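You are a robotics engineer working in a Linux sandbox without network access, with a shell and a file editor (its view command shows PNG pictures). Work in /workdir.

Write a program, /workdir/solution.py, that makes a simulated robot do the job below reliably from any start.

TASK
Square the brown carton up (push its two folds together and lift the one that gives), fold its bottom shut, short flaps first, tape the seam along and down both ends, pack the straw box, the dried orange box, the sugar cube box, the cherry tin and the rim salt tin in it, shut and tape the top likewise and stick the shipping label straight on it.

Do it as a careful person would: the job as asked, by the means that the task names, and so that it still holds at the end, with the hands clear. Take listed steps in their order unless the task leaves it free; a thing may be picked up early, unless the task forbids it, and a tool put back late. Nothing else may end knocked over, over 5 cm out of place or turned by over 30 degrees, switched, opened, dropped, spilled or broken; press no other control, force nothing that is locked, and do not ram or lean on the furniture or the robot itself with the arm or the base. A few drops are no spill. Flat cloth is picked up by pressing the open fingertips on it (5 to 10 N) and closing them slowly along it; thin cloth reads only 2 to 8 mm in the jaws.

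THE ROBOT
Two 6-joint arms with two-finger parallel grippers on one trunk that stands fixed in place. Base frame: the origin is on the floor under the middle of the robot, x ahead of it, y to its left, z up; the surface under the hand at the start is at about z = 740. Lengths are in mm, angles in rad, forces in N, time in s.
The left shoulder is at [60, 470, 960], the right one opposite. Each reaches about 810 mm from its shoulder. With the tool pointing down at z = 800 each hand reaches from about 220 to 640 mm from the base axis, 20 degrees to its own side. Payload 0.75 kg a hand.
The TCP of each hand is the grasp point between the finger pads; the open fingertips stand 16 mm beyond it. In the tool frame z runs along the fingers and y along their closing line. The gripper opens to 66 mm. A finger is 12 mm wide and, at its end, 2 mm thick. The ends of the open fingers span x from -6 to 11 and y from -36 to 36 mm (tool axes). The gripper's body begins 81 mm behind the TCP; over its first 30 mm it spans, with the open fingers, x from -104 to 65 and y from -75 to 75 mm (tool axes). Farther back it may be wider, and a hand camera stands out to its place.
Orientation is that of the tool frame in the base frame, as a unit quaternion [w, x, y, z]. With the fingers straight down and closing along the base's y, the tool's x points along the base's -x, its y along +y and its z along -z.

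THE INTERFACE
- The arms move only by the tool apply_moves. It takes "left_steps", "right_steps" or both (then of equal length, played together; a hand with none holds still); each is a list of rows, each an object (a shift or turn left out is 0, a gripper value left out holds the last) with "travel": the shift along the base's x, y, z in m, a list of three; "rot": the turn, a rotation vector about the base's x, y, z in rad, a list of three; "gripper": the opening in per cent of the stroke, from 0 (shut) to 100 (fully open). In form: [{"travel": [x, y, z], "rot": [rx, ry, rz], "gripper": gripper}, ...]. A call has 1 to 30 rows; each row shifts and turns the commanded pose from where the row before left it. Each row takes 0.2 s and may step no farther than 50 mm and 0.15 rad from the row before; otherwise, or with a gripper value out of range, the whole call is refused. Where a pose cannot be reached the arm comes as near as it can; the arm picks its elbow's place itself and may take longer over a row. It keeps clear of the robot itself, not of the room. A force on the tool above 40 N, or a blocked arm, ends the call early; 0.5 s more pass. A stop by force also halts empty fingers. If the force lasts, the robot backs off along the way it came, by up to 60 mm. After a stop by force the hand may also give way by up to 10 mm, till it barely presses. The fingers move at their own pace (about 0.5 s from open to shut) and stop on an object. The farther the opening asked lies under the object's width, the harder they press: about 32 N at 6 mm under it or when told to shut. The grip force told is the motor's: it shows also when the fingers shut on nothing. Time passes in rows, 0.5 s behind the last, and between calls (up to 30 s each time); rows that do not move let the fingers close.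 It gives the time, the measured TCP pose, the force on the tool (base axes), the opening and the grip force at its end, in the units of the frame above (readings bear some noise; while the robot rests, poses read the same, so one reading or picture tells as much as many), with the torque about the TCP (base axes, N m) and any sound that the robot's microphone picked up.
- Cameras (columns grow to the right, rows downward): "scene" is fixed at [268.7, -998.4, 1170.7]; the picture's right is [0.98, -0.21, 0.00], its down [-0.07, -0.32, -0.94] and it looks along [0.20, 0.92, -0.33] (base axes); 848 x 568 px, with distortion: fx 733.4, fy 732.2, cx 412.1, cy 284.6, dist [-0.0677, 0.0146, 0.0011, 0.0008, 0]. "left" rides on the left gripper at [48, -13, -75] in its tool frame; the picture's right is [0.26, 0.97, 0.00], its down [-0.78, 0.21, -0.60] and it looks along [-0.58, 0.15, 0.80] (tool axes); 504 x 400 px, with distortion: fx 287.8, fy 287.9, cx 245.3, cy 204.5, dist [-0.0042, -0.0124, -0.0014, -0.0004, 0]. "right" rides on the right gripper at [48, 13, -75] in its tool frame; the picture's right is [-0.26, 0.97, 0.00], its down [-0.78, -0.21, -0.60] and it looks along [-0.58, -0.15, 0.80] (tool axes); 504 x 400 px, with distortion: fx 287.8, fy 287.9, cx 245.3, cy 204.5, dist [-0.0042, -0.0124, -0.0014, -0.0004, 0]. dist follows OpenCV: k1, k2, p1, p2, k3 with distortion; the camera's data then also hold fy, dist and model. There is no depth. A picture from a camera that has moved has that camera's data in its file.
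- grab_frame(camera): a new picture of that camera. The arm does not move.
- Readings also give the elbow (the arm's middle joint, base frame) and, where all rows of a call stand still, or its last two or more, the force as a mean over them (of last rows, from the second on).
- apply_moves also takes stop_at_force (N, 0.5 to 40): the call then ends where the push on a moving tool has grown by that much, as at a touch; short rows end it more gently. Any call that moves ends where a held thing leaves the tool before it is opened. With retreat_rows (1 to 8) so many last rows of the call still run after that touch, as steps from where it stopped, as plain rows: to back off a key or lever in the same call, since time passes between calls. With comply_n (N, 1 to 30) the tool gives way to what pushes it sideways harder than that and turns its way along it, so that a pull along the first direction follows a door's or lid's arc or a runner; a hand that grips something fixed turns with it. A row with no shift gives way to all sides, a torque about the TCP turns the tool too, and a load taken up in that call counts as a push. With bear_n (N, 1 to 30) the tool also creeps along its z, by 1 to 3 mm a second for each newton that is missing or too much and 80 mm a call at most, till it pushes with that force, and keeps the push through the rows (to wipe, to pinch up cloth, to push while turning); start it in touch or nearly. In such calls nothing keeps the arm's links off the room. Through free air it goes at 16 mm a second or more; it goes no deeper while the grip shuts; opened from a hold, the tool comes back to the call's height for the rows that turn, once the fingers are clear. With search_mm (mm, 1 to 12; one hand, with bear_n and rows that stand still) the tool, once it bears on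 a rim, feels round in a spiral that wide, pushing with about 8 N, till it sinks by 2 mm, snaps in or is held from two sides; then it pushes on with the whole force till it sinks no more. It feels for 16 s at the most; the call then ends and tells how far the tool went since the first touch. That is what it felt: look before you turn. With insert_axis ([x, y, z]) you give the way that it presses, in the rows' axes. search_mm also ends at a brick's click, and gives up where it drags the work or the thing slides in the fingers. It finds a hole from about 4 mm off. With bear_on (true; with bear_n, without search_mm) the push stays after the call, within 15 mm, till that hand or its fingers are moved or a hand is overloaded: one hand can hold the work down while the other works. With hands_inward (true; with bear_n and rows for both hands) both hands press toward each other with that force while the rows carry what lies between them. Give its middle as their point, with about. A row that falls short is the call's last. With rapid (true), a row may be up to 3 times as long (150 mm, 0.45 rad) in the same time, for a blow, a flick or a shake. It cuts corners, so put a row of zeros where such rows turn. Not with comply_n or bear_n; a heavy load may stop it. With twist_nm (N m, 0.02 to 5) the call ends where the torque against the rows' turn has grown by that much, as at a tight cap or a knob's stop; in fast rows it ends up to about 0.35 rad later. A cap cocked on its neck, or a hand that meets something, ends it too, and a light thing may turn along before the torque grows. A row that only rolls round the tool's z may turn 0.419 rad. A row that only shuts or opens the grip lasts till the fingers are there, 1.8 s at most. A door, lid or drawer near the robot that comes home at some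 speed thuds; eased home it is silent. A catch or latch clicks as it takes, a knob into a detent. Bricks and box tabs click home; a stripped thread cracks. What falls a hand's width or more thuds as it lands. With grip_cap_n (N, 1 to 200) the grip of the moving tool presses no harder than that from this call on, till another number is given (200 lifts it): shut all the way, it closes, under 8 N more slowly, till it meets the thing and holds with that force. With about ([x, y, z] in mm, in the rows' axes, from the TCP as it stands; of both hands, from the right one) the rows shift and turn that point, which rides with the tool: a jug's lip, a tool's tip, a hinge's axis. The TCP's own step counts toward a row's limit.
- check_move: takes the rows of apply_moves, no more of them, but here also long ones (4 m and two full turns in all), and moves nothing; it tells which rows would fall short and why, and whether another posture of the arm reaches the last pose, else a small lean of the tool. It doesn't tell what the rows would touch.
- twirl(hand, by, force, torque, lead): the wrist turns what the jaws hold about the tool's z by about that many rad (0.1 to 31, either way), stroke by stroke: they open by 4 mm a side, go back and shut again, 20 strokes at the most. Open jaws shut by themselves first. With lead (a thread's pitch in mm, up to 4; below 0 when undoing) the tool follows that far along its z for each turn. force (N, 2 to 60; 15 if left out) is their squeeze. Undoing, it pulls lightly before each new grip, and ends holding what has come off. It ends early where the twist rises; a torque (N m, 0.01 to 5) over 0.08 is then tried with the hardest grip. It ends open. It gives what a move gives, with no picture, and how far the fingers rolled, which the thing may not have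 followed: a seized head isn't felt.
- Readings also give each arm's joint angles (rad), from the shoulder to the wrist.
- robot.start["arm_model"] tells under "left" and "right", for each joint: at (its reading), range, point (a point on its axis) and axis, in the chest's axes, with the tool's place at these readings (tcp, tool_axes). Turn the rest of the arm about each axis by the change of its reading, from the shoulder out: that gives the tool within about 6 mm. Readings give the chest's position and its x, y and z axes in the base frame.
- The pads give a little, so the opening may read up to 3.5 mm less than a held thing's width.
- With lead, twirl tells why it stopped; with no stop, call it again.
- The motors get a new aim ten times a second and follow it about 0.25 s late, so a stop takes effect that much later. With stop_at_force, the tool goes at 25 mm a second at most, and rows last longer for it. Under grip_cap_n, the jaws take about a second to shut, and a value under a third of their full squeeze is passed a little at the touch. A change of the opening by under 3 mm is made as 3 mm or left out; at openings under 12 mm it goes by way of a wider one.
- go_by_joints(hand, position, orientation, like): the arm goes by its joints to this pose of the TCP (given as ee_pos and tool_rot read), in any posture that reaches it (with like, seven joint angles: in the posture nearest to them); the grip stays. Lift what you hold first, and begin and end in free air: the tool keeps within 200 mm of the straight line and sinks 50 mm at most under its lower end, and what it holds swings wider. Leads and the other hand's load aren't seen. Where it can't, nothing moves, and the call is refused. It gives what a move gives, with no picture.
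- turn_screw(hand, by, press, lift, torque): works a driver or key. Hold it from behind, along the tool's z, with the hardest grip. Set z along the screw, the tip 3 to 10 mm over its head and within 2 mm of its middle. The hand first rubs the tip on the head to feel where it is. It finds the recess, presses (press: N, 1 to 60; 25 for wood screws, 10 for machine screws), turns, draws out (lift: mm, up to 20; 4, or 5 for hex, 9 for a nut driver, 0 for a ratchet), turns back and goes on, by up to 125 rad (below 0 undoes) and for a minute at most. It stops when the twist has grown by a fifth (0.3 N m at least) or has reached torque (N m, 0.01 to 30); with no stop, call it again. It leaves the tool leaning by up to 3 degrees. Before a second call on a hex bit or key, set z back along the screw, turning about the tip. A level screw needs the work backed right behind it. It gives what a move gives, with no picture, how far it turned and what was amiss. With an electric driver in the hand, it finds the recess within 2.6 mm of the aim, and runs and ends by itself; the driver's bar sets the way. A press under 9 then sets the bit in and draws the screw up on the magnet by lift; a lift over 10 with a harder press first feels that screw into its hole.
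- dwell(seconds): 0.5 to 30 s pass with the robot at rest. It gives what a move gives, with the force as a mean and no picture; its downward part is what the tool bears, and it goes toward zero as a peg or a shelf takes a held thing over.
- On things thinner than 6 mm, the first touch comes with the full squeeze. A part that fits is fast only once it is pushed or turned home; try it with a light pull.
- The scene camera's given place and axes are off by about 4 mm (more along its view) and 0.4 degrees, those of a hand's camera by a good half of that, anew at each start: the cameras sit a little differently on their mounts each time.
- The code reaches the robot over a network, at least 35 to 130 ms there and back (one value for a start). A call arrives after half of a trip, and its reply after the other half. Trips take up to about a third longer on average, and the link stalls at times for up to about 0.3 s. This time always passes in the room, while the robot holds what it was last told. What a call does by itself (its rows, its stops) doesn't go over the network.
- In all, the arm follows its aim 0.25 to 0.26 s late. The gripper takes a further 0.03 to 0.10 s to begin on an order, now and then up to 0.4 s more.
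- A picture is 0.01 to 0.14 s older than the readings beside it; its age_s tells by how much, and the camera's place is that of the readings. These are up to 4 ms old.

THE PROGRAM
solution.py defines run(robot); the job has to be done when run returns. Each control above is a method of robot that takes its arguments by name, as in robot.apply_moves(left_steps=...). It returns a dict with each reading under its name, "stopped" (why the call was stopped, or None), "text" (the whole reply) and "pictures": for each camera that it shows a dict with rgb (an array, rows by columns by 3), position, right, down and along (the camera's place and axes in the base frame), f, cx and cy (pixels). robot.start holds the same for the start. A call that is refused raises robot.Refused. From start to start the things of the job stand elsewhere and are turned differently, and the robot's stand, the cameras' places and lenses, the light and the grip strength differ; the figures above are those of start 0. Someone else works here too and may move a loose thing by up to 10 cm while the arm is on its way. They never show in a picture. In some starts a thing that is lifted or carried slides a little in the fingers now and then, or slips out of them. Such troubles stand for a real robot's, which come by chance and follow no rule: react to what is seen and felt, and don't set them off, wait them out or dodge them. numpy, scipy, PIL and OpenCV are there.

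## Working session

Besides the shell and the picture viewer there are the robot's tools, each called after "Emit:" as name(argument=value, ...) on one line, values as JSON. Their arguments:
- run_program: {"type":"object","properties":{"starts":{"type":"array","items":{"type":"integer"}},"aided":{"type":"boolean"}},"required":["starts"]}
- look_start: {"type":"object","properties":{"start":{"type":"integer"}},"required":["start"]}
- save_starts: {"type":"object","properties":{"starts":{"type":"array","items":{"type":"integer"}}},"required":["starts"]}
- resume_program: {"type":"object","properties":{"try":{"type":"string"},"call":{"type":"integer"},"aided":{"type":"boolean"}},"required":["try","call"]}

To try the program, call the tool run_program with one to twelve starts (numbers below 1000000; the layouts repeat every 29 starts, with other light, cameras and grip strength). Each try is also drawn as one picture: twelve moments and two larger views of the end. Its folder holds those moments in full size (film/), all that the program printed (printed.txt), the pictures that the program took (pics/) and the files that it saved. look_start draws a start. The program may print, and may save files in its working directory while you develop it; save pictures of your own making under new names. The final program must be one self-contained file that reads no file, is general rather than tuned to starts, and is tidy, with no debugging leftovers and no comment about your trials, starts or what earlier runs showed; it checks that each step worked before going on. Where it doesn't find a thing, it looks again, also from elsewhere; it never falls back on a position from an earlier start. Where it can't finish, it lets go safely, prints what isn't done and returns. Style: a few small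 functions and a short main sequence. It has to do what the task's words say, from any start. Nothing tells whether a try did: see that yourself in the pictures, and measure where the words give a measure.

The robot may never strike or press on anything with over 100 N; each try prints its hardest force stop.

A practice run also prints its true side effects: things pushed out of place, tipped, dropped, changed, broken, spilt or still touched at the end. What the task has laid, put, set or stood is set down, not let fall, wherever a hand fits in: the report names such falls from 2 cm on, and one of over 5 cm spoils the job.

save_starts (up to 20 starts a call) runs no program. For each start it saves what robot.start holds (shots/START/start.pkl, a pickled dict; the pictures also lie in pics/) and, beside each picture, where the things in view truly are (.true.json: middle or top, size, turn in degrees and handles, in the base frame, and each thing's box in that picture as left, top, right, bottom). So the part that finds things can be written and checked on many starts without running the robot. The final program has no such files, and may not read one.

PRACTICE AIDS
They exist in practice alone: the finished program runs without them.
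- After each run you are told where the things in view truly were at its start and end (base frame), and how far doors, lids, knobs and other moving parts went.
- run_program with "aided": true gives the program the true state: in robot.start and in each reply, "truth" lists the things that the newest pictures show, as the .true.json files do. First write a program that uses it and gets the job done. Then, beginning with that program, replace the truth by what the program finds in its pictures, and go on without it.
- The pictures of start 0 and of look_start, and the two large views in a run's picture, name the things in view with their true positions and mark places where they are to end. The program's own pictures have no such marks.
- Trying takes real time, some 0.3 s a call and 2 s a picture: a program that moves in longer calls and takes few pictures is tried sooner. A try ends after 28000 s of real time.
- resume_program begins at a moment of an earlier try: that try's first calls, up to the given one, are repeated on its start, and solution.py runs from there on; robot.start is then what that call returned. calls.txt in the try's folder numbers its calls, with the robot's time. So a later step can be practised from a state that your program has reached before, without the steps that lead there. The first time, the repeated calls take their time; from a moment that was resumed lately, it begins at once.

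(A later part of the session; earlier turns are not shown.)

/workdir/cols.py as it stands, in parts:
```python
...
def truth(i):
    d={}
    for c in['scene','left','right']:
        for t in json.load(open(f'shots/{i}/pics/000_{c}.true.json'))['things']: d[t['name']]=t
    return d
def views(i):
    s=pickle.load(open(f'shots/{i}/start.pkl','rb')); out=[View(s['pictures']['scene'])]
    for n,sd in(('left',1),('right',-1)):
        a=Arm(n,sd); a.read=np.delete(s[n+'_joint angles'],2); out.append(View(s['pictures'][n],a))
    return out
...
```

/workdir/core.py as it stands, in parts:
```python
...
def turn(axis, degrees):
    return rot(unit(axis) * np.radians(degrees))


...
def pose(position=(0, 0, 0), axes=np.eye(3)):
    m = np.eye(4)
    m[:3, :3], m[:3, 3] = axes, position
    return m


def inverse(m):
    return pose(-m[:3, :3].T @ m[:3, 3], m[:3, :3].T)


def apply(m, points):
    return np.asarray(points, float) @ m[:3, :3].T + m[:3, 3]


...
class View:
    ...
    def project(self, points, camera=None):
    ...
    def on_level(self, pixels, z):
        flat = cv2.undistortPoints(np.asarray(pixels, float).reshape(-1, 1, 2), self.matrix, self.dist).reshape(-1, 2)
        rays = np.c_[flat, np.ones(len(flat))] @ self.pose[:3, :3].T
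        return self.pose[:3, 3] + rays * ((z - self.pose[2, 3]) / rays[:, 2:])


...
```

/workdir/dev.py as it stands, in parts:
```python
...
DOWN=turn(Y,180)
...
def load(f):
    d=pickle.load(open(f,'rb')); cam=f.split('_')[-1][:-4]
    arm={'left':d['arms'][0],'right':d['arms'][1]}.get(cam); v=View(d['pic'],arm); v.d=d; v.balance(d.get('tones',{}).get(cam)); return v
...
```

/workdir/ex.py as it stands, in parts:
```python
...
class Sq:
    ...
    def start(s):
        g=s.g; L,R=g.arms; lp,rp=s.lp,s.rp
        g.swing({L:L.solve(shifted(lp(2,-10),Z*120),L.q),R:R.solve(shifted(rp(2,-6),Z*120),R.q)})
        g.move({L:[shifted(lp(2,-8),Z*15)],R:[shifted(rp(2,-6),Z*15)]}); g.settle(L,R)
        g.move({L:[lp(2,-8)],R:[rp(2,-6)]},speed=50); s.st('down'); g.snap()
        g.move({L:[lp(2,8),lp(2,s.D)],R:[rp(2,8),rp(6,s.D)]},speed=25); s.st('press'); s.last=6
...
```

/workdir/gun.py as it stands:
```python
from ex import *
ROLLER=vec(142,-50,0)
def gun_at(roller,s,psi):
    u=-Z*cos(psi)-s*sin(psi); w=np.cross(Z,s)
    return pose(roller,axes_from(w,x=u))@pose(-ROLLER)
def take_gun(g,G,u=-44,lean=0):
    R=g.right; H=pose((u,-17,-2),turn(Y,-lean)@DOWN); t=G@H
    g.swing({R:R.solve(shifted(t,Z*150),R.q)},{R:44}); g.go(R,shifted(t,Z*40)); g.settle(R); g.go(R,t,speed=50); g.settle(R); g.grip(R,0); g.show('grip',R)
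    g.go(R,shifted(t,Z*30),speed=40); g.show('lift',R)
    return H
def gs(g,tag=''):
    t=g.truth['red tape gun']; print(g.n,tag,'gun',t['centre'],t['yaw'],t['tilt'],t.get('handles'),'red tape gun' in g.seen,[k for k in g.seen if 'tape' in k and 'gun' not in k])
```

View /workdir/v/m.png

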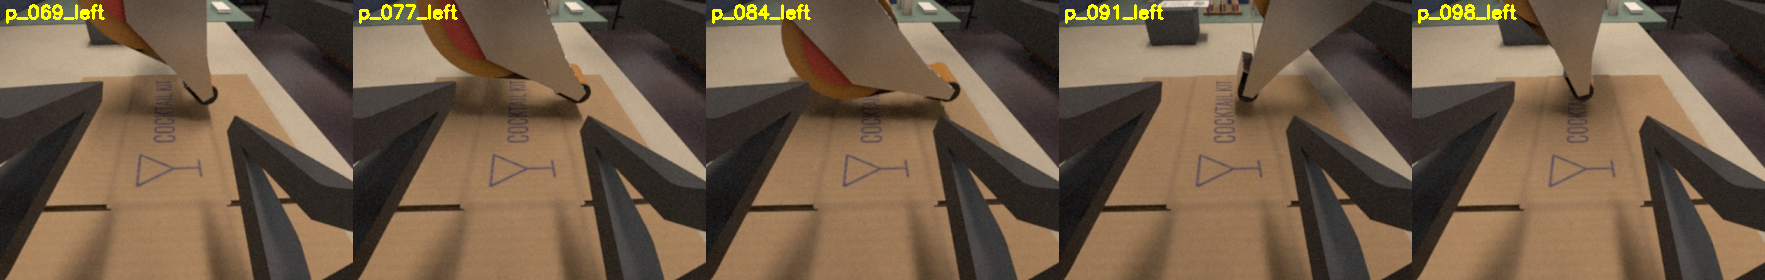

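```bash
cd /workdir
cat > g2.py <<'E'
from cols import *
v=views(0)[0]
for z in(760,800,833):
    print(z,v.on_level([(216,200),(186,380),(152,568),(35,200)],z).round())
print(v.on_level([(270,245),(290,400),(312,568)],740).round())
for z in (740,780,800,833,860,960): print(z,v.project([[60,470,z],[60,-470,z]]).round())
import pickle
s=pickle.load(open('shots/0/start.pkl','rb')); print([k for k in s]); print(s['text'][:100])
for i in range(29):
    d=truth(i); g=d.get('red tape gun'); l=d.get('shipping label')
    k=d['brown carton back wall']; a=np.array(k['axis']); h=np.degrees(np.arctan2(-a[1],-a[0])); F=pose(np.array(k['centre'])+turn(Z,h)@Y*85,turn(Z,h)); F[2,3]=0
    loc=lambda t:apply(inverse(F),t['centre'])[:2].round().astype(int).tolist()
    print(i,F[:2,3].round().astype(int),round(h),'gun',g and (g['centre'][:2],g['yaw']),'lab',l and (l['centre'][:2],l['yaw']),[loc(d[n]) for n in('straw box','dried orange box','sugar cube box','cherry tin','rim salt tin') if n in d])
E
python3 g2.py | sed 's/\.0//g'
```

```text
760 [[ 161.  903.  760.]
 [ 164. -142.  760.]
 [ 162. -488.  760.]
 [-310. 1019.  760.]]
800 [[ 172.  718.  800.]
 [ 174. -225.  800.]
 [ 172. -538.  800.]
 [-253.  823.  800.]]
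833 [[ 180.  565.  833.]
 [ 183. -294.  833.]
 [ 181. -579.  833.]
 [-207.  661.  833.]]
[[ 286.  520.  740.]
 [ 290. -182.  740.]
 [ 291. -489.  740.]]
740 [[157. 259.]
 [ 31. 588.]]
780 [[155. 239.]
 [ 22. 549.]]
800 [[153. 230.]
 [ 17. 528.]]
833 [[152. 214.]
 [  9. 493.]]
860 [[150. 200.]
 [  2. 464.]]
960 [[144. 149.]
 [-24. 344.]]
['stopped', 'text', 'time_s', 'left_ee_pos', 'left_tool_rot', 'left_force', 'left_wrist_torque', 'left_grip_width', 'left_gripper_force', 'left_joint angles', 'left_elbow', 'right_ee_pos', 'right_tool_rot', 'right_force', 'right_wrist_torque', 'right_grip_width', 'right_gripper_force', 'right_joint angles', 'right_elbow', 'chest position', 'chest axes', 'pictures', 'arm_model']
time_s: 0
left_ee_pos: [361.1, 212.4, 991.1]
left_tool_rot: [-003, 0, 1, 003]
left_force: 
0 [475 -50] 0 gun None lab ([565, -505], -90) [[-165, 206], [-73, 389], [32, 515], [112, 350], [171, 257]]
1 [457  41] 5 gun None lab ([454, -432], -88) [[-81, 402], [22, 284], [251, 186], [39, 502], [149, 281]]
2 [475   0] 0 gun None lab ([565, -455], -90) [[-135, 437], [165, 332], [184, 132], [57, 462], [135, 467]]
3 [425   0] 0 gun None lab ([515, -455], -90) [[-69, 480], [-42, 326], [145, 290], [62, 289], [167, 386]]
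4 [467 -99] 2 gun None lab ([603, -524], -109) [[9, 278], [29, 539], [-13, 391], [185, 348], [163, 479]]
5 [378  64] 16 gun None lab ([615, -415], -103) [[190, 376], [70, 447], [196, 175], [17, 290], [256, 255]]
6 [ 421 -137] 13 gun None lab ([442, -594], -56) [[62, 454], [-47, 290], [107, 338], [204, 185], [208, 335]]
7 [375   0] 0 gun None lab ([465, -455], -90) [[-2, 295], [188, 410], [-93, 295], [-93, 475], [67, 471]]
8 [425   0] 0 gun None lab ([515, -455], -90) [[-83, 440], [183, 329], [-39, 292], [-128, 305], [17, 484]]
9 [525 100] 0 gun ([564, -213], 5) lab ([615, -355], -90) [[-142, 446], [179, 112], [-26, 335], [113, 338], [82, 476]]
10 [425   0] 0 gun None lab ([515, -455], -90) [[-101, 382], [-22, 270], [15, 425], [162, 371], [184, 100]]
11 [395 -64] 27 gun None lab ([564, -554], -58) [[90, 356], [200, 293], [270, 132], [244, 421], [335, 311]]
12 [ 461 -132] -14 gun None lab ([386, -570], -115) [[-232, 275], [81, 431], [-63, 317], [-152, 429], [-51, 500]]
13 [443  -9] 16 gun None lab ([470, -509], -97) [[-29, 329], [269, 338], [191, 156], [87, 290], [115, 395]]
14 [475 -50] 0 gun None lab ([565, -505], -90) [[-145, 364], [-26, 257], [177, 328], [-18, 345], [144, 456]]
15 [475 -50] 0 gun None lab ([565, -505], -90) [[-126, 348], [6, 329], [137, 310], [-31, 511], [140, 473]]
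16 [391 -27] -3 gun None lab ([390, -481], -124) [[-70, 551], [74, 560], [25, 301], [-99, 370], [98, 371]]
17 [422  30] -18 gun None lab ([478, -448], -82) [[-106, 517], [-170, 253], [104, 358], [-206, 430], [12, 284]]
18 [475 -50] 0 gun None lab ([565, -505], -90) [[-160, 362], [159, 464], [170, 244], [50, 437], [78, 325]]
19 [ 375 -100] 0 gun None lab ([465, -555], -90) [[-45, 292], [182, 407], [178, -3], [43, 432], [83, 271]]
20 [475 -50] 0 gun None lab ([565, -505], -90) [[-143, 442], [-6, 296], [129, 350], [117, 476], [155, 242]]
21 [404 -31] 0 gun None lab ([502, -482], -116) [[-85, 493], [-16, 344], [97, 277], [39, 545], [132, 446]]Traceback (most recent call last):
  File "/workdir/g2.py", line 11, in <module>
    k=d['brown carton back wall']; a=np.array(k['axis']); h=np.degrees(np.arctan2(-a[1],-a[0])); F=pose(np.array(k['centre'])+turn(Z,h)@Y*85,turn(Z,h)); F[2,3]=0
      ~^^^^^^^^^^^^^^^^^^^^^^^^^^
KeyError: 'brown carton back wall'
```

```bash
cd /workdir; ls; wc -l *.py
```

```text
__pycache__
cal1.py
cal2.py
cal3.py
cal4.py
cal5.py
cal6.py
cal_006_start0.pkl
cal_006_start3.pkl
cols.py
core.py
dev.py
ex.py
ff.py
fing.py
g1.py
g2.py
gun.py
lib.py
mont.py
pics
runs
sheet.py
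shots
solution.py
start0
v
vis.py
   24 cal1.py
   34 cal2.py
   16 cal3.py
   21 cal4.py
   18 cal5.py
   10 cal6.py
   29 cols.py
  613 core.py
   60 dev.py
   27 ex.py
   28 ff.py
   29 fing.py
   11 g1.py
   13 g2.py
   12 gun.py
  135 lib.py
   14 mont.py
    9 sheet.py
   14 solution.py
   55 vis.py
 1172 total
```

```bash
cd /workdir; cat core.py
```

```text
import cv2
import numpy as np
from scipy.ndimage import map_coordinates
from scipy.optimize import least_squares
from scipy.spatial.transform import Rotation

X, Y, Z = np.eye(3)
TABLE = 740.0


class Failed(Exception):
    """A step that could not be done."""


# ---------------------------------------------------------------- geometry

def vec(*values):
    return np.array(values, float)


def unit(v):
    return np.asarray(v, float) / np.linalg.norm(v)


def rot(vector):
    return cv2.Rodrigues(np.asarray(vector, float))[0]


def turn(axis, degrees):
    return rot(unit(axis) * np.radians(degrees))


def rotvec(matrix):
    return Rotation.from_matrix(matrix).as_rotvec()


def cos(degrees):
    return np.cos(np.radians(degrees))


def sin(degrees):
    return np.sin(np.radians(degrees))


def pose(position=(0, 0, 0), axes=np.eye(3)):
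    m = np.eye(4)
    m[:3, :3], m[:3, 3] = axes, position
    return m


def inverse(m):
    return pose(-m[:3, :3].T @ m[:3, 3], m[:3, :3].T)


def apply(m, points):
    return np.asarray(points, float) @ m[:3, :3].T + m[:3, 3]


def shifted(m, by):
    return pose(m[:3, 3] + by, m[:3, :3])


def axes_from(z, x=None, y=None):
    """Axes with the given z and with x (or y) as near as may be to the one given."""
    z = unit(z)
    y = unit(np.cross(z, x)) if x is not None else unit(y - z * (z @ y))
    return np.column_stack([np.cross(y, z), y, z])


def between(a, b, t):
    return pose(a[:3, 3] + (b[:3, 3] - a[:3, 3]) * t, rot(rotvec(b[:3, :3] @ a[:3, :3].T) * t) @ a[:3, :3])


def gap(a, b):
    """Distance (mm) and angle (rad) between two poses."""
    return np.linalg.norm(a[:3, 3] - b[:3, 3]), np.linalg.norm(rotvec(b[:3, :3] @ a[:3, :3].T))


# ---------------------------------------------------------------- the arms

UPPER_ARM, FOREARM, HAND, CRANK = 305.94, 300.0, 199.7, 0.1974
LOW = vec(-3.054, -1.815, 0.035, -3.054, -1.833, -3.054)
HIGH = vec(3.054, 1.222, 3.107, 3.054, 2.199, 3.054)
STROKE = 66.0


class Arm:
    """Kinematics of one arm, the errors of its readings and what it was last told."""

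    def __init__(self, name, side):
        self.name, self.side = name, side
        self.shoulder = vec(60, 470 * side, 960)
        self.camera = pose((48, -13 * side, -75), axes_from((-0.577, 0.154 * side, 0.802), x=(0.257 * side, 0.966, 0)))
        self.offset = np.zeros(6)       # true joint angles less the read ones
        self.mount = np.zeros(6)        # the camera's true place on the hand less the given one
        self.tip = np.zeros(3)          # the fingers' true place on the hand less the given one
        self.bias = np.zeros(6)         # learned part of how far the joints trail everywhere
        self.trim = np.zeros(6)         # and in the present posture
        self.slack = np.zeros(6)        # which way each joint last moved, -1 to 1
        self.read = self.q = self.aim = None

    def chain(self, q):
        """Tool pose, and a point on and the direction of each joint's axis."""
        base = rot(-self.side * q[0] * Z)
        elbow = self.shoulder + base @ rot(Y * (q[1] + CRANK)) @ Z * UPPER_ARM
        fore = base @ rot(Y * (q[1] + q[2]))
        wrist = elbow + fore[:, 2] * FOREARM
        rolled = fore @ rot(-self.side * q[3] * Z)
        tool = rolled @ rot(Y * q[4]) @ rot(-self.side * q[5] * Z)
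        points = np.array([self.shoulder, self.shoulder, elbow, wrist, wrist, wrist])
        axes = np.array([-self.side * Z, base[:, 1], base[:, 1],
                         -self.side * fore[:, 2], rolled[:, 1], -self.side * tool[:, 2]])
        return pose(wrist + tool[:, 2] * HAND, tool), points, axes

    def nominal(self, q):
        return self.chain(q)[0]

    def forward(self, q):
        return self.nominal(q) @ pose(self.tip)

    def solutions(self, tool, margin=0.08):
        """The elbow-up joint angles that give this tool pose, within the joints' ranges."""
        w = apply(tool, -self.tip - Z * HAND) - self.shoulder
        d = np.linalg.norm(w)
        if not 120 < d < UPPER_ARM + FOREARM - 3:
            return []
        heading, slope = np.arctan2(w[1], w[0]), np.arctan2(np.hypot(w[0], w[1]), w[2])
        upper = slope - np.arccos((UPPER_ARM ** 2 + d * d - FOREARM ** 2) / (2 * UPPER_ARM * d)) - CRANK
        fore = slope + np.arccos((FOREARM ** 2 + d * d - UPPER_ARM ** 2) / (2 * FOREARM * d))
        m = (rot(heading * Z) @ rot(fore * Y)).T @ tool[:3, :3]
        found = []
        for s in (1, -1):
            q = vec(-self.side * heading, upper, fore - upper, -self.side * np.arctan2(s * m[1, 2], s * m[0, 2]),
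                    s * np.arccos(np.clip(m[2, 2], -1, 1)), -self.side * np.arctan2(s * m[2, 1], -s * m[2, 0]))
            if (q - self.offset > LOW + margin).all() and (q - self.offset < HIGH - margin).all():
                found.append(q)
        return found

    def solve(self, tool, near):
        found = self.solutions(tool)
        if not found:
            raise Failed(f"the {self.name} arm cannot reach {np.round(tool[:3, 3])}")
        return min(found, key=lambda q: np.abs(q - near).sum())

    def weight_torques(self, q):
        """Torque (N m) of the arm's own weight about the shoulder and the elbow."""
        tool, (shoulder, _, elbow, wrist, _, _), axes = self.chain(q)
        ahead = np.cross(axes[1], Z) * 9.81e-3
        hand, fore = wrist + tool[:3, 2] * 75, (elbow + wrist) / 2
        return (ahead @ (0.56 * (elbow - shoulder) + 0.75 * (fore - shoulder) + hand - shoulder),
                ahead @ (0.75 * (fore - elbow) + hand - elbow))

    def true_joints(self, read):
        return read + self.offset + vec(0, np.radians(0.025) * (self.weight_torques(read)[0] - 6), 0, 0, 0, 0)

    def aim_for(self, q, slack):
        """The pose to command so that, after sag and friction, the joints truly stand at q."""
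        shoulder, elbow = self.weight_torques(q)
        tool, _, axes = self.chain(q)
        wrist = axes @ np.cross(Z, tool[:3, 2])
        sag = vec(0, -0.18 * shoulder, -0.08 * elbow, -0.55 * wrist[3], -0.35 * wrist[4], 0)
        friction = vec(0.2, 0.44 + 0.08 * abs(shoulder), 0.45, 0.17, 0.21, 0.24)
        lead = np.radians(sag + friction * slack) + self.bias + self.trim
        return self.nominal(2 * q - self.true_joints(q) + lead)

    @property
    def goal(self):
        """Where the tool is meant to be."""
        return self.forward(self.q)

    @property
    def tool(self):
        """Where the tool truly is."""
        return self.forward(self.true_joints(self.read))


class Rig:
    """Both arms and the cameras, in true coordinates."""

    def __init__(self, robot):
        self.robot = robot
        self.left, self.right = self.arms = Arm("left", 1), Arm("right", -1)
        self.tones = {}
        self.take(robot.start)
        for arm in self.arms:
            self.jump(arm, parked(arm))

    def take(self, reply):
        if "left_ee_pos" in reply:
            self.reply = reply
            for arm in self.arms:
                arm.read = np.delete(reply[arm.name + "_joint angles"], 2).astype(float)
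        return reply

    def call(self, control, **arguments):
        return self.take(getattr(self.robot, control)(**arguments))

    def jump(self, arm, q):
        """Go far by the robot's own planner, which also makes its command known."""
        arm.q, arm.slack, arm.trim = q, np.sign(q - arm.read), np.zeros(6)
        arm.aim = arm.aim_for(q, arm.slack)
        self.call("go_by_joints", hand=arm.name, position=arm.aim[:3, 3].tolist(), like=np.insert(q, 2, 0).tolist(),
                  orientation=np.roll(Rotation.from_matrix(arm.aim[:3, :3]).as_quat(), 1).tolist())

    def resync(self, arm):
        arm.q, arm.slack, arm.trim = arm.true_joints(arm.read), np.zeros(6), np.zeros(6)
        arm.aim = arm.aim_for(arm.q, arm.slack)

    def width(self, arm):
        return self.reply[arm.name + "_grip_width"]

    def force(self, arm):
        return np.array(self.reply[arm.name + "_force"], float)

    def look(self, arm=None):
        """A new picture from a hand's camera, or from the scene's."""
        name = arm.name if arm else "scene"
        view = View(self.call("grab_frame", camera=name)["pictures"][name], arm)
        self.tones.setdefault(name, view.balance(self.tones.get(name)))
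        return view

    def play(self, tracks, grips=None, **options):
        """Run through lists of joint angles, one row each. True unless the robot stopped it."""
        count = max(len(track) for track in tracks.values())
        for first in range(0, count, 30):
            steps = {}
            for arm, track in tracks.items():
                rows = steps[arm.name + "_steps"] = []
                for i in range(first, min(first + 30, count)):
                    q = track[min(i, len(track) - 1)]
                    arm.slack = np.clip(arm.slack + (q - arm.q) / 0.004, -1, 1)
                    arm.trim = arm.trim * np.exp(-np.abs(q - arm.q) / 0.1)
                    aim = arm.aim_for(q, arm.slack)
                    distance, angle = gap(arm.aim, aim)
                    aim = between(arm.aim, aim, min(1, 49.5 / max(distance, 1), 0.149 / max(angle, 0.01)))
                    rows.append({"travel": ((aim[:3, 3] - arm.aim[:3, 3]) / 1000).tolist(),
                                 "rot": rotvec(aim[:3, :3] @ arm.aim[:3, :3].T).tolist()})
                    if grips and arm in grips:
                        rows[-1]["gripper"] = float(np.clip(100 * grips[arm] / STROKE, 0, 100))
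                    arm.q, arm.aim = q, aim
            if self.call("apply_moves", **steps, **options)["stopped"]:
                for arm in tracks:
                    self.resync(arm)
                    arm.aim = arm.nominal(arm.read)
                return False
        return True

    def move(self, ways, speed=120, grips=None, **options):
        """Move the tools in straight lines through their lists of poses, in step with each other."""
        tracks = {arm: [arm.q] for arm in ways}
        for poses in zip(*ways.values()):
            starts = [arm.forward(tracks[arm][-1]) for arm in ways]
            longest = max(max(d, 330 * a) for d, a in map(gap, starts, poses))
            count = max(1, int(np.ceil(longest / (0.2 * speed))))
            for arm, start, end in zip(ways, starts, poses):
                for i in range(count):
                    tracks[arm].append(arm.solve(between(start, end, (i + 1) / count), tracks[arm][-1]))
        return self.play({arm: track[1:] for arm, track in tracks.items()}, grips, **options)

    def go(self, arm, *poses, grip=None, **options):
        return self.move({arm: poses}, grips=None if grip is None else {arm: grip}, **options)

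    def swing(self, targets, grips=None, speed=190):
        """Move to the given joint angles through joint space."""
        tracks = {}
        for arm, q in targets.items():
            fine = [arm.forward(arm.q + (q - arm.q) * t) for t in np.linspace(0, 1, 13)]
            longest = 12 * max(max(d, 330 * a) for d, a in map(gap, fine, fine[1:]))
            count = int(max(longest, 200 * np.abs(q - arm.q).max()) / (0.2 * speed)) + 1
            tracks[arm] = [arm.q + (q - arm.q) * (i + 1) / count for i in range(count)]
        return self.play(tracks, grips)

    def grip(self, arm, width, **options):
        return self.play({arm: [arm.q]}, {arm: width}, **options)

    def settle(self, *arms, within=1.2):
        """In free air, take out what the joints still trail."""
        for _ in range(3):
            late = [arm for arm in arms if gap(arm.tool, arm.goal)[0] > within]
            if not late:
                return
            for arm in late:
                error = arm.q - arm.true_joints(arm.read)
                off = np.abs(error) > 0.0015
                arm.bias = arm.bias + 0.1 * error
                arm.trim = arm.trim + off * np.where(error * arm.slack > 0, 0.8, 0.4) * error
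                arm.slack = np.where(off, np.sign(error), arm.slack)
            self.play({arm: [arm.q] for arm in late})


# ---------------------------------------------------------------- pictures

CARD_WARMTH = 0.35      # log(red / blue) of the carton, above the table's


class View:
    """A picture, with the true place of the camera that took it."""

    def __init__(self, picture, arm=None):
        self.rgb, self.arm = picture["rgb"], arm
        self.matrix = np.array([[picture["f"], 0, picture["cx"]], [0, picture["fy"], picture["cy"]], [0, 0, 1]])
        self.dist = np.array(picture["dist"], float)
        self.pose = pose(picture["position"], axes_from(picture["along"], x=picture["right"]))
        if arm:
            self.read = arm.read
            self.on_hand = inverse(arm.nominal(arm.read)) @ self.pose
            self.place()
        smooth = cv2.GaussianBlur(self.rgb.astype(np.float32), (0, 0), 0.7) + 4
        red, green, blue = np.log(smooth).transpose(2, 0, 1)
        self.warm, self.green, self.bright = red - blue, green - (red + blue) / 2, smooth.max(2)

    def place(self):
        """Work out a hand camera's true pose from what is known of its arm's errors."""
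        arm = self.arm
        self.mounted = pose(self.on_hand[:3, 3] + arm.mount[:3], rot(arm.mount[3:]) @ self.on_hand[:3, :3])
        self.tool = arm.forward(arm.true_joints(self.read))
        self.pose = self.tool @ self.mounted

    def balance(self, tone=None):
        """Make the colours relative to the table's; without a guess at its tone, find it beside the carton's."""
        grid = np.stack(np.meshgrid(np.arange(280, 660, 5.0), np.arange(-480, 520, 5.0), [TABLE]), -1).reshape(-1, 3)
        warm, green, bright = (self.sample(image, grid) for image in (self.warm, self.green, self.bright))
        lit = (bright > 60) & (np.abs(green) < 0.13)
        if tone is None:
            levels = np.arange(-0.2, 1.0, 0.01)
            table, card = ((np.abs(warm[lit, None] - levels - d) < 0.05).sum(0) for d in (0, CARD_WARMTH))
            tone = vec(levels[np.argmax(table * (card + 0.1 * lit.sum()))], 0.02)
        table = lit & (np.abs(warm - tone[0]) < 0.09)
        if table.sum() > 150:
            tone = vec(np.median(warm[table]), np.median(green[table]))
        self.warm, self.green = self.warm - tone[0], self.green - tone[1]
        return tone

    def cardboard(self):
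        """How much each pixel looks like the carton, and how much like the table."""
        plain = ramp(np.abs(self.green - 0.01), 0.17, 0.1)
        warm = ramp(self.warm, 0.02, CARD_WARMTH - 0.02)
        return (warm * plain * ramp(self.warm, 0.72, 0.58) * ramp(self.bright, 28, 42),
                (1 - warm) * ramp(self.bright, 45, 60))

    def project(self, points, camera=None):
        camera = self.pose if camera is None else camera
        c = (np.asarray(points, float) - camera[:3, 3]) @ camera[:3, :3]
        depth = np.maximum(c[..., 2], 5)
        x, y = c[..., 0] / depth, c[..., 1] / depth
        k1, k2, p1, p2, k3 = self.dist
        r2 = np.minimum(x * x + y * y, 1.6)
        scale = 1 + r2 * (k1 + r2 * (k2 + r2 * k3))
        u = x * scale + 2 * p1 * x * y + p2 * (r2 + 2 * x * x)
        v = y * scale + p1 * (r2 + 2 * y * y) + 2 * p2 * x * y
        return np.stack([u, v], -1) * self.matrix[[0, 1], [0, 1]] + self.matrix[:2, 2]

    def sample(self, image, points, outside=0):
        uv = self.project(points)
        return map_coordinates(image, [uv[..., 1], uv[..., 0]], order=1, cval=outside)

    def on_level(self, pixels, z):
        flat = cv2.undistortPoints(np.asarray(pixels, float).reshape(-1, 1, 2), self.matrix, self.dist).reshape(-1, 2)
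        rays = np.c_[flat, np.ones(len(flat))] @ self.pose[:3, :3].T
        return self.pose[:3, 3] + rays * ((z - self.pose[2, 3]) / rays[:, 2:])


# ---------------------------------------------------------------- fitting shapes to pictures

CUBE = np.array([[i, j, k] for i in (-0.5, 0.5) for j in (-0.5, 0.5) for k in (-0.5, 0.5)])


def block(centre, size, axes=np.eye(3)):
    return np.asarray(centre, float) + (CUBE * size) @ axes.T


def ramp(image, low, high):
    return np.clip((image - low) / (high - low), 0, 1)


def hulls(view, parts, camera=None):
    """The picture of convex parts: their corners' pixels, the order round each, and the mask of all."""
    pixels = view.project(parts, camera)
    rings = [cv2.convexHull(p.astype(np.float32), returnPoints=False)[:, 0] for p in pixels]
    mask = np.zeros(view.bright.shape, np.uint8)
    for p, ring in zip(pixels, rings):
        cv2.fillConvexPoly(mask, np.round(p[ring] * 8).astype(np.int32), 1, shift=3)
    return pixels, rings, cv2.morphologyEx(mask, cv2.MORPH_CLOSE, np.ones((5, 5), np.uint8))


def spots(parts, marks):
    """Points on edges, each given as part, corner, next corner and share of the way."""
    part, first, second = marks[:, :3].astype(int).T
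    return parts[part, first] * (1 - marks[:, 3:]) + parts[part, second] * marks[:, 3:]


def outline(view, parts, camera=None, spacing=6):
    """Marks along the parts' common outline, with their pixels and outward normals."""
    pixels, rings, mask = hulls(view, parts, camera)
    marks, normals = [(0, 0, 0, 0)], [(0, 0)]
    for part, (p, ring) in enumerate(zip(pixels, rings)):
        for i, j in zip(ring, np.roll(ring, -1)):
            edge = p[j] - p[i]
            length = np.linalg.norm(edge)
            if 0.5 * spacing < length < 2000:
                normal = vec(edge[1], -edge[0]) / length
                count = max(1, int(length / spacing))
                marks += [(part, i, j, (k + 0.5) / count) for k in range(count)]
                normals += [normal * np.sign(normal @ (p[i] - p.mean(0)))] * count
    marks, normals = np.array(marks, float)[1:], np.array(normals, float)[1:]
    at = view.project(spots(parts, marks), camera)
    beyond = at + 2 * normals
    keep = map_coordinates(mask, [beyond[:, 1], beyond[:, 0]], order=0, cval=1) == 0
    return marks[keep], at[keep], normals[keep]


def find_steps(inside, outside, at, normals, reach):
    """Along each normal, the pixel where 'inside' gives way to 'outside', and whether there is one."""
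    along = np.arange(-reach - 3, reach + 3.1, 0.5)
    line = at[:, None] + normals[:, None] * along[None, :, None]
    ins, outs = (map_coordinates(image, [line[..., 1], line[..., 0]], order=1) for image in (inside, outside))
    ins, outs = (np.lib.stride_tricks.sliding_window_view(a, 13, axis=1) for a in (ins, outs))
    score = ins[..., :5].mean(2) * outs[..., 8:].mean(2)
    best = np.argmax(score * (1 - 0.2 * np.abs(along[6:-6]) / reach), 1)
    rows = np.arange(len(at))
    share = ins[rows, best] / (ins[rows, best] + outs[rows, best] + 1e-3)
    return score[rows, best] > 0.5, at + normals * (along[best + 6] + (share.sum(1) - 6.5) / 2)[:, None]


def fit(views, build, start, sigma, reaches, colours, spacing=6):
    """Adjust the numbers of a shape, build(numbers), until its outline lies on the pictures' edges.

    Returns the numbers and the share of the outline's visible marks that found their edge."""
    numbers, images = np.array(start, float), [colours(view) for view in views]
    for reach in reaches:
        parts, matches, seen = build(numbers), [], 0
        for view, (inside, outside) in zip(views, images):
            marks, at, normals = outline(view, parts, spacing=spacing)
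            if len(marks):
                found, edge = find_steps(inside, outside, at, normals, reach)
                matches.append((view, marks[found], edge[found], normals[found]))
                seen += (map_coordinates(inside + outside, [at[:, 1], at[:, 0]], order=0) > 0.5).sum()

        def misses(x):
            shape = build(x)
            return np.concatenate([((view.project(spots(shape, marks)) - edge) * normals).sum(1)
                                   for view, marks, edge, normals in matches] + [(x - start) / sigma])

        numbers = least_squares(misses, numbers, loss="soft_l1", f_scale=max(0.5, reach / 8),
                                x_scale=sigma, max_nfev=8).x
    return numbers, (np.abs(misses(numbers)[:-len(numbers)]) < 1.5).sum() / max(seen, 25)


# ---------------------------------------------------------------- the carton's shape

LENGTH, WIDTH, BOARD, FLAP = 240.0, 170.0, 3.6, 86.0
HINGE_HEIGHTS = 51.0, 47.0      # of the long and the short flaps, from the walls' middle


def carton_parts(square, bottom=(0, 0, 0, 0), top=(0, 0, 0, 0)):
    """Walls and flaps round the carton's middle: x along it, y across it, z to its top.

    square is the angle at the folds; the flaps' angles go front, right, back, left, and 90 is shut."""
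    across = vec(-cos(square), sin(square), 0) * WIDTH / 2
    corners = [X * LENGTH / 2 - across, -X * LENGTH / 2 - across, -X * LENGTH / 2 + across, X * LENGTH / 2 + across]
    parts = []
    for i in range(4):
        first, second = corners[i], corners[(i + 1) % 4]
        span, along, height = np.linalg.norm(second - first), unit(second - first), HINGE_HEIGHTS[i % 2]
        inward = vec(along[1], -along[0], 0)
        middle = (first + second - inward * BOARD) / 2
        parts.append(block(middle, (span, BOARD, 2 * height), np.column_stack([along, inward, Z])))
        for end, angle in ((-Z, bottom[i]), (Z, top[i])):
            out, face = end * cos(angle) + inward * sin(angle), inward * cos(angle) - end * sin(angle)
            parts.append(block(middle + end * height + out * FLAP / 2, (span - 4, BOARD, FLAP),
                               np.column_stack([along, face, out])))
    return np.array(parts)


def on_table(x, y, heading, z=0):
    return pose((x, y, TABLE + z), turn(Z, heading))


LYING = np.column_stack([Y, Z, X])      # the carton on its front wall, its top away from the robot
FLAT = apply(pose(Z * (BOARD + WIDTH / 2 * sin(2)), LYING), carton_parts(2))
FINGERTIPS = np.array([[(x, side * (STROKE / 2 + y), z)
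                        for z, xs, ys in ((16, (-1.2, 8.6), (0, 1.5)), (-6, (-7, 12.9), (1, 11.7)))
                        for x in xs for y in ys] for side in (1, -1)])


# ---------------------------------------------------------------- finding the flat carton, and calibrating on it

def find_flat_carton(views):
    """x, y and heading of the rectangle that holds the most cardboard, with the least round it."""
    xs, ys = np.arange(60, 900, 5.0), np.arange(-520, 560, 5.0)
    grid = np.stack([*np.meshgrid(xs, ys, indexing="ij"), np.full((len(xs), len(ys)), TABLE + 10)], -1)
    evidence = np.clip(sum(view.sample(np.subtract(*view.cardboard()), grid) for view in views), -1, 1)
    patch = np.stack([*np.meshgrid(*[np.arange(-280, 281, 5.0)] * 2, indexing="ij"), np.zeros((113, 113))], -1)
    best = (0, None)
    for heading in range(-45, 46, 3):
        local = np.abs(patch @ turn(Z, heading))
        beyond = np.maximum(local[..., 0] - HINGE_HEIGHTS[0] - FLAP, local[..., 1] - (LENGTH + WIDTH) / 2)
        kernel = (beyond < 0) - 1.0 * ((beyond >= 0) & (beyond < 30))
        score = cv2.filter2D(evidence, -1, kernel / (beyond < 0).sum(), borderType=cv2.BORDER_CONSTANT)
        i, j = np.unravel_index(score.argmax(), score.shape)
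        best = max(best, (score[i, j], (xs[i], ys[j], heading)), key=lambda entry: entry[0])
    return np.array(best[1]) if best[0] > 0.6 else None


def fit_fingers(arm, views):
    """Find the camera's place on the hand from where the open fingertips show."""
    for reach in (18, 8, 4, 3):
        matches = []
        for view in views:
            view.place()
            marks, at, normals = outline(view, FINGERTIPS, view.mounted, spacing=4)
            light = ramp(view.bright / np.percentile(view.bright[:150], 70), 0.35, 0.8)
            found, edge = find_steps(1 - light, light, at, normals, reach)
            found &= spots(FINGERTIPS, marks)[:, 2] > -4
            matches.append((view, spots(FINGERTIPS, marks[found]), edge[found], normals[found]))

        def misses(x):
            return np.concatenate([((view.project(points, shifted(view.mounted, x - arm.mount[:3])) - edge) * normals)
                                   .sum(1) for view, points, edge, normals in matches] + [x / 2.5])

        arm.mount[:3] = least_squares(misses, arm.mount[:3], loss="soft_l1", f_scale=0.5).x


def fit_arms(arms, views, place):
    """Find the errors of the arms' readings, and the flat carton's place, from pictures of it."""
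    spread = np.r_[np.radians([1, 0.7, 0.7, 2, 2, 2, 0.25, 0.25, 0.25]), 1.5, 1.5, 1.5]
    sigma, start = np.r_[100, 100, 20, spread, spread], np.r_[place, np.zeros(24)]
    numbers, images = start, [view.cardboard() for view in views]

    def adopt(x):
        for arm, errors in zip(arms, x[3:].reshape(2, -1)):
            arm.offset, arm.mount[3:], arm.tip = np.split(errors, (6, 9))
        for view in views:
            view.place()
        return apply(on_table(*x[:3]), FLAT)

    for reach in (36, 24, 12, 6, 3, 3):
        parts, matches = adopt(numbers), []
        for view, (inside, outside) in zip(views, images):
            marks, at, normals = outline(view, parts, spacing=9)
            found, edge = find_steps(inside, outside, at, normals, reach)
            matches.append((view, marks[found], edge[found], normals[found]))

        def misses(x):
            shape = adopt(x)
            return np.concatenate([((view.project(spots(shape, marks)) - edge) * normals).sum(1)
                                   for view, marks, edge, normals in matches] + [2 * (x - start) / sigma])

        numbers = least_squares(misses, numbers, loss="soft_l1", f_scale=max(0.5, reach / 8),
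                                x_scale=sigma, max_nfev=5).x
    left = np.abs(misses(numbers)[:-len(numbers)])
    return numbers[:3], (left < 1.5).sum() / len(views)


DOWN = turn(Y, 180)


def viewpoint(arm, eye, target, down):
    """The tool pose that puts the camera at eye, with target above the picture's middle."""
    axes = axes_from(np.subtract(target, eye), y=np.asarray(down, float)) @ turn(X, -10)
    return pose(eye, axes) @ inverse(arm.camera)


def parked(arm):
    return arm.solve(pose((290, 440 * arm.side, 1100), turn(Z, -20 * arm.side) @ DOWN), vec(0, 0, 1.5, 0, 1.5, 0))


def park(rig, *arms):
    rig.swing({arm: parked(arm) for arm in arms}, {arm: STROKE for arm in arms})


def varied_postures(arm, target, count):
    """Joint angles that show the target to the arm's camera and differ as much as may be."""
    chance, found = np.random.default_rng(0), []
    for _ in range(1500):
        eye = chance.uniform((220, -60, 1040), (480, 430, 1260)) * (1, arm.side, 1)
        tool = viewpoint(arm, eye, target, turn(Z, chance.uniform(-180, 180)) @ X)
        if tool[2, 3] > 980 and tool[0, 3] < 500 and tool[2, 2] < -0.3:
            found += [q for q in arm.solutions(tool, 0.35) if q[4] > 0.35 and abs(q[3]) < 1.5 and abs(q[5]) < 2]
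    found, chosen = np.array(found), [parked(arm)]
    for _ in range(count):
        apart = np.linalg.norm((found[:, None] - np.array(chosen)) * (3, 3, 2, 1, 1, 0.7), axis=2).min(1)
        chosen.append(found[apart.argmax()])
    return sorted(chosen[1:], key=lambda q: q[5])


def survey(rig):
    """Find the flat carton and calibrate both arms on it. Returns its x, y and heading, and the pictures."""
    views, place = [], None
    for across in (0, 150, -150):
        for arm in rig.arms:
            tool = viewpoint(arm, (330, 170 * arm.side + across, 1230), (440, across, TABLE), X)
            for q in arm.solutions(tool)[:1]:
                rig.swing({arm: q})
                views.append(rig.look(arm))
                park(rig, arm)
        place = find_flat_carton(views)
        if place is not None:
            break
    else:
        raise Failed("the flat carton was not found")
    for arm in rig.arms:
        for q in varied_postures(arm, vec(*place[:2], TABLE), 8):
            rig.swing({arm: q})
            views.append(rig.look(arm))
        park(rig, arm)
        fit_fingers(arm, [view for view in views if view.arm is arm])
    place, matched = fit_arms(rig.arms, views, place)
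    if matched < 35:
        raise Failed("the arms could not be calibrated on the carton")
    for arm in rig.arms:
        arm.q = arm.true_joints(arm.q)
    return place, views
```

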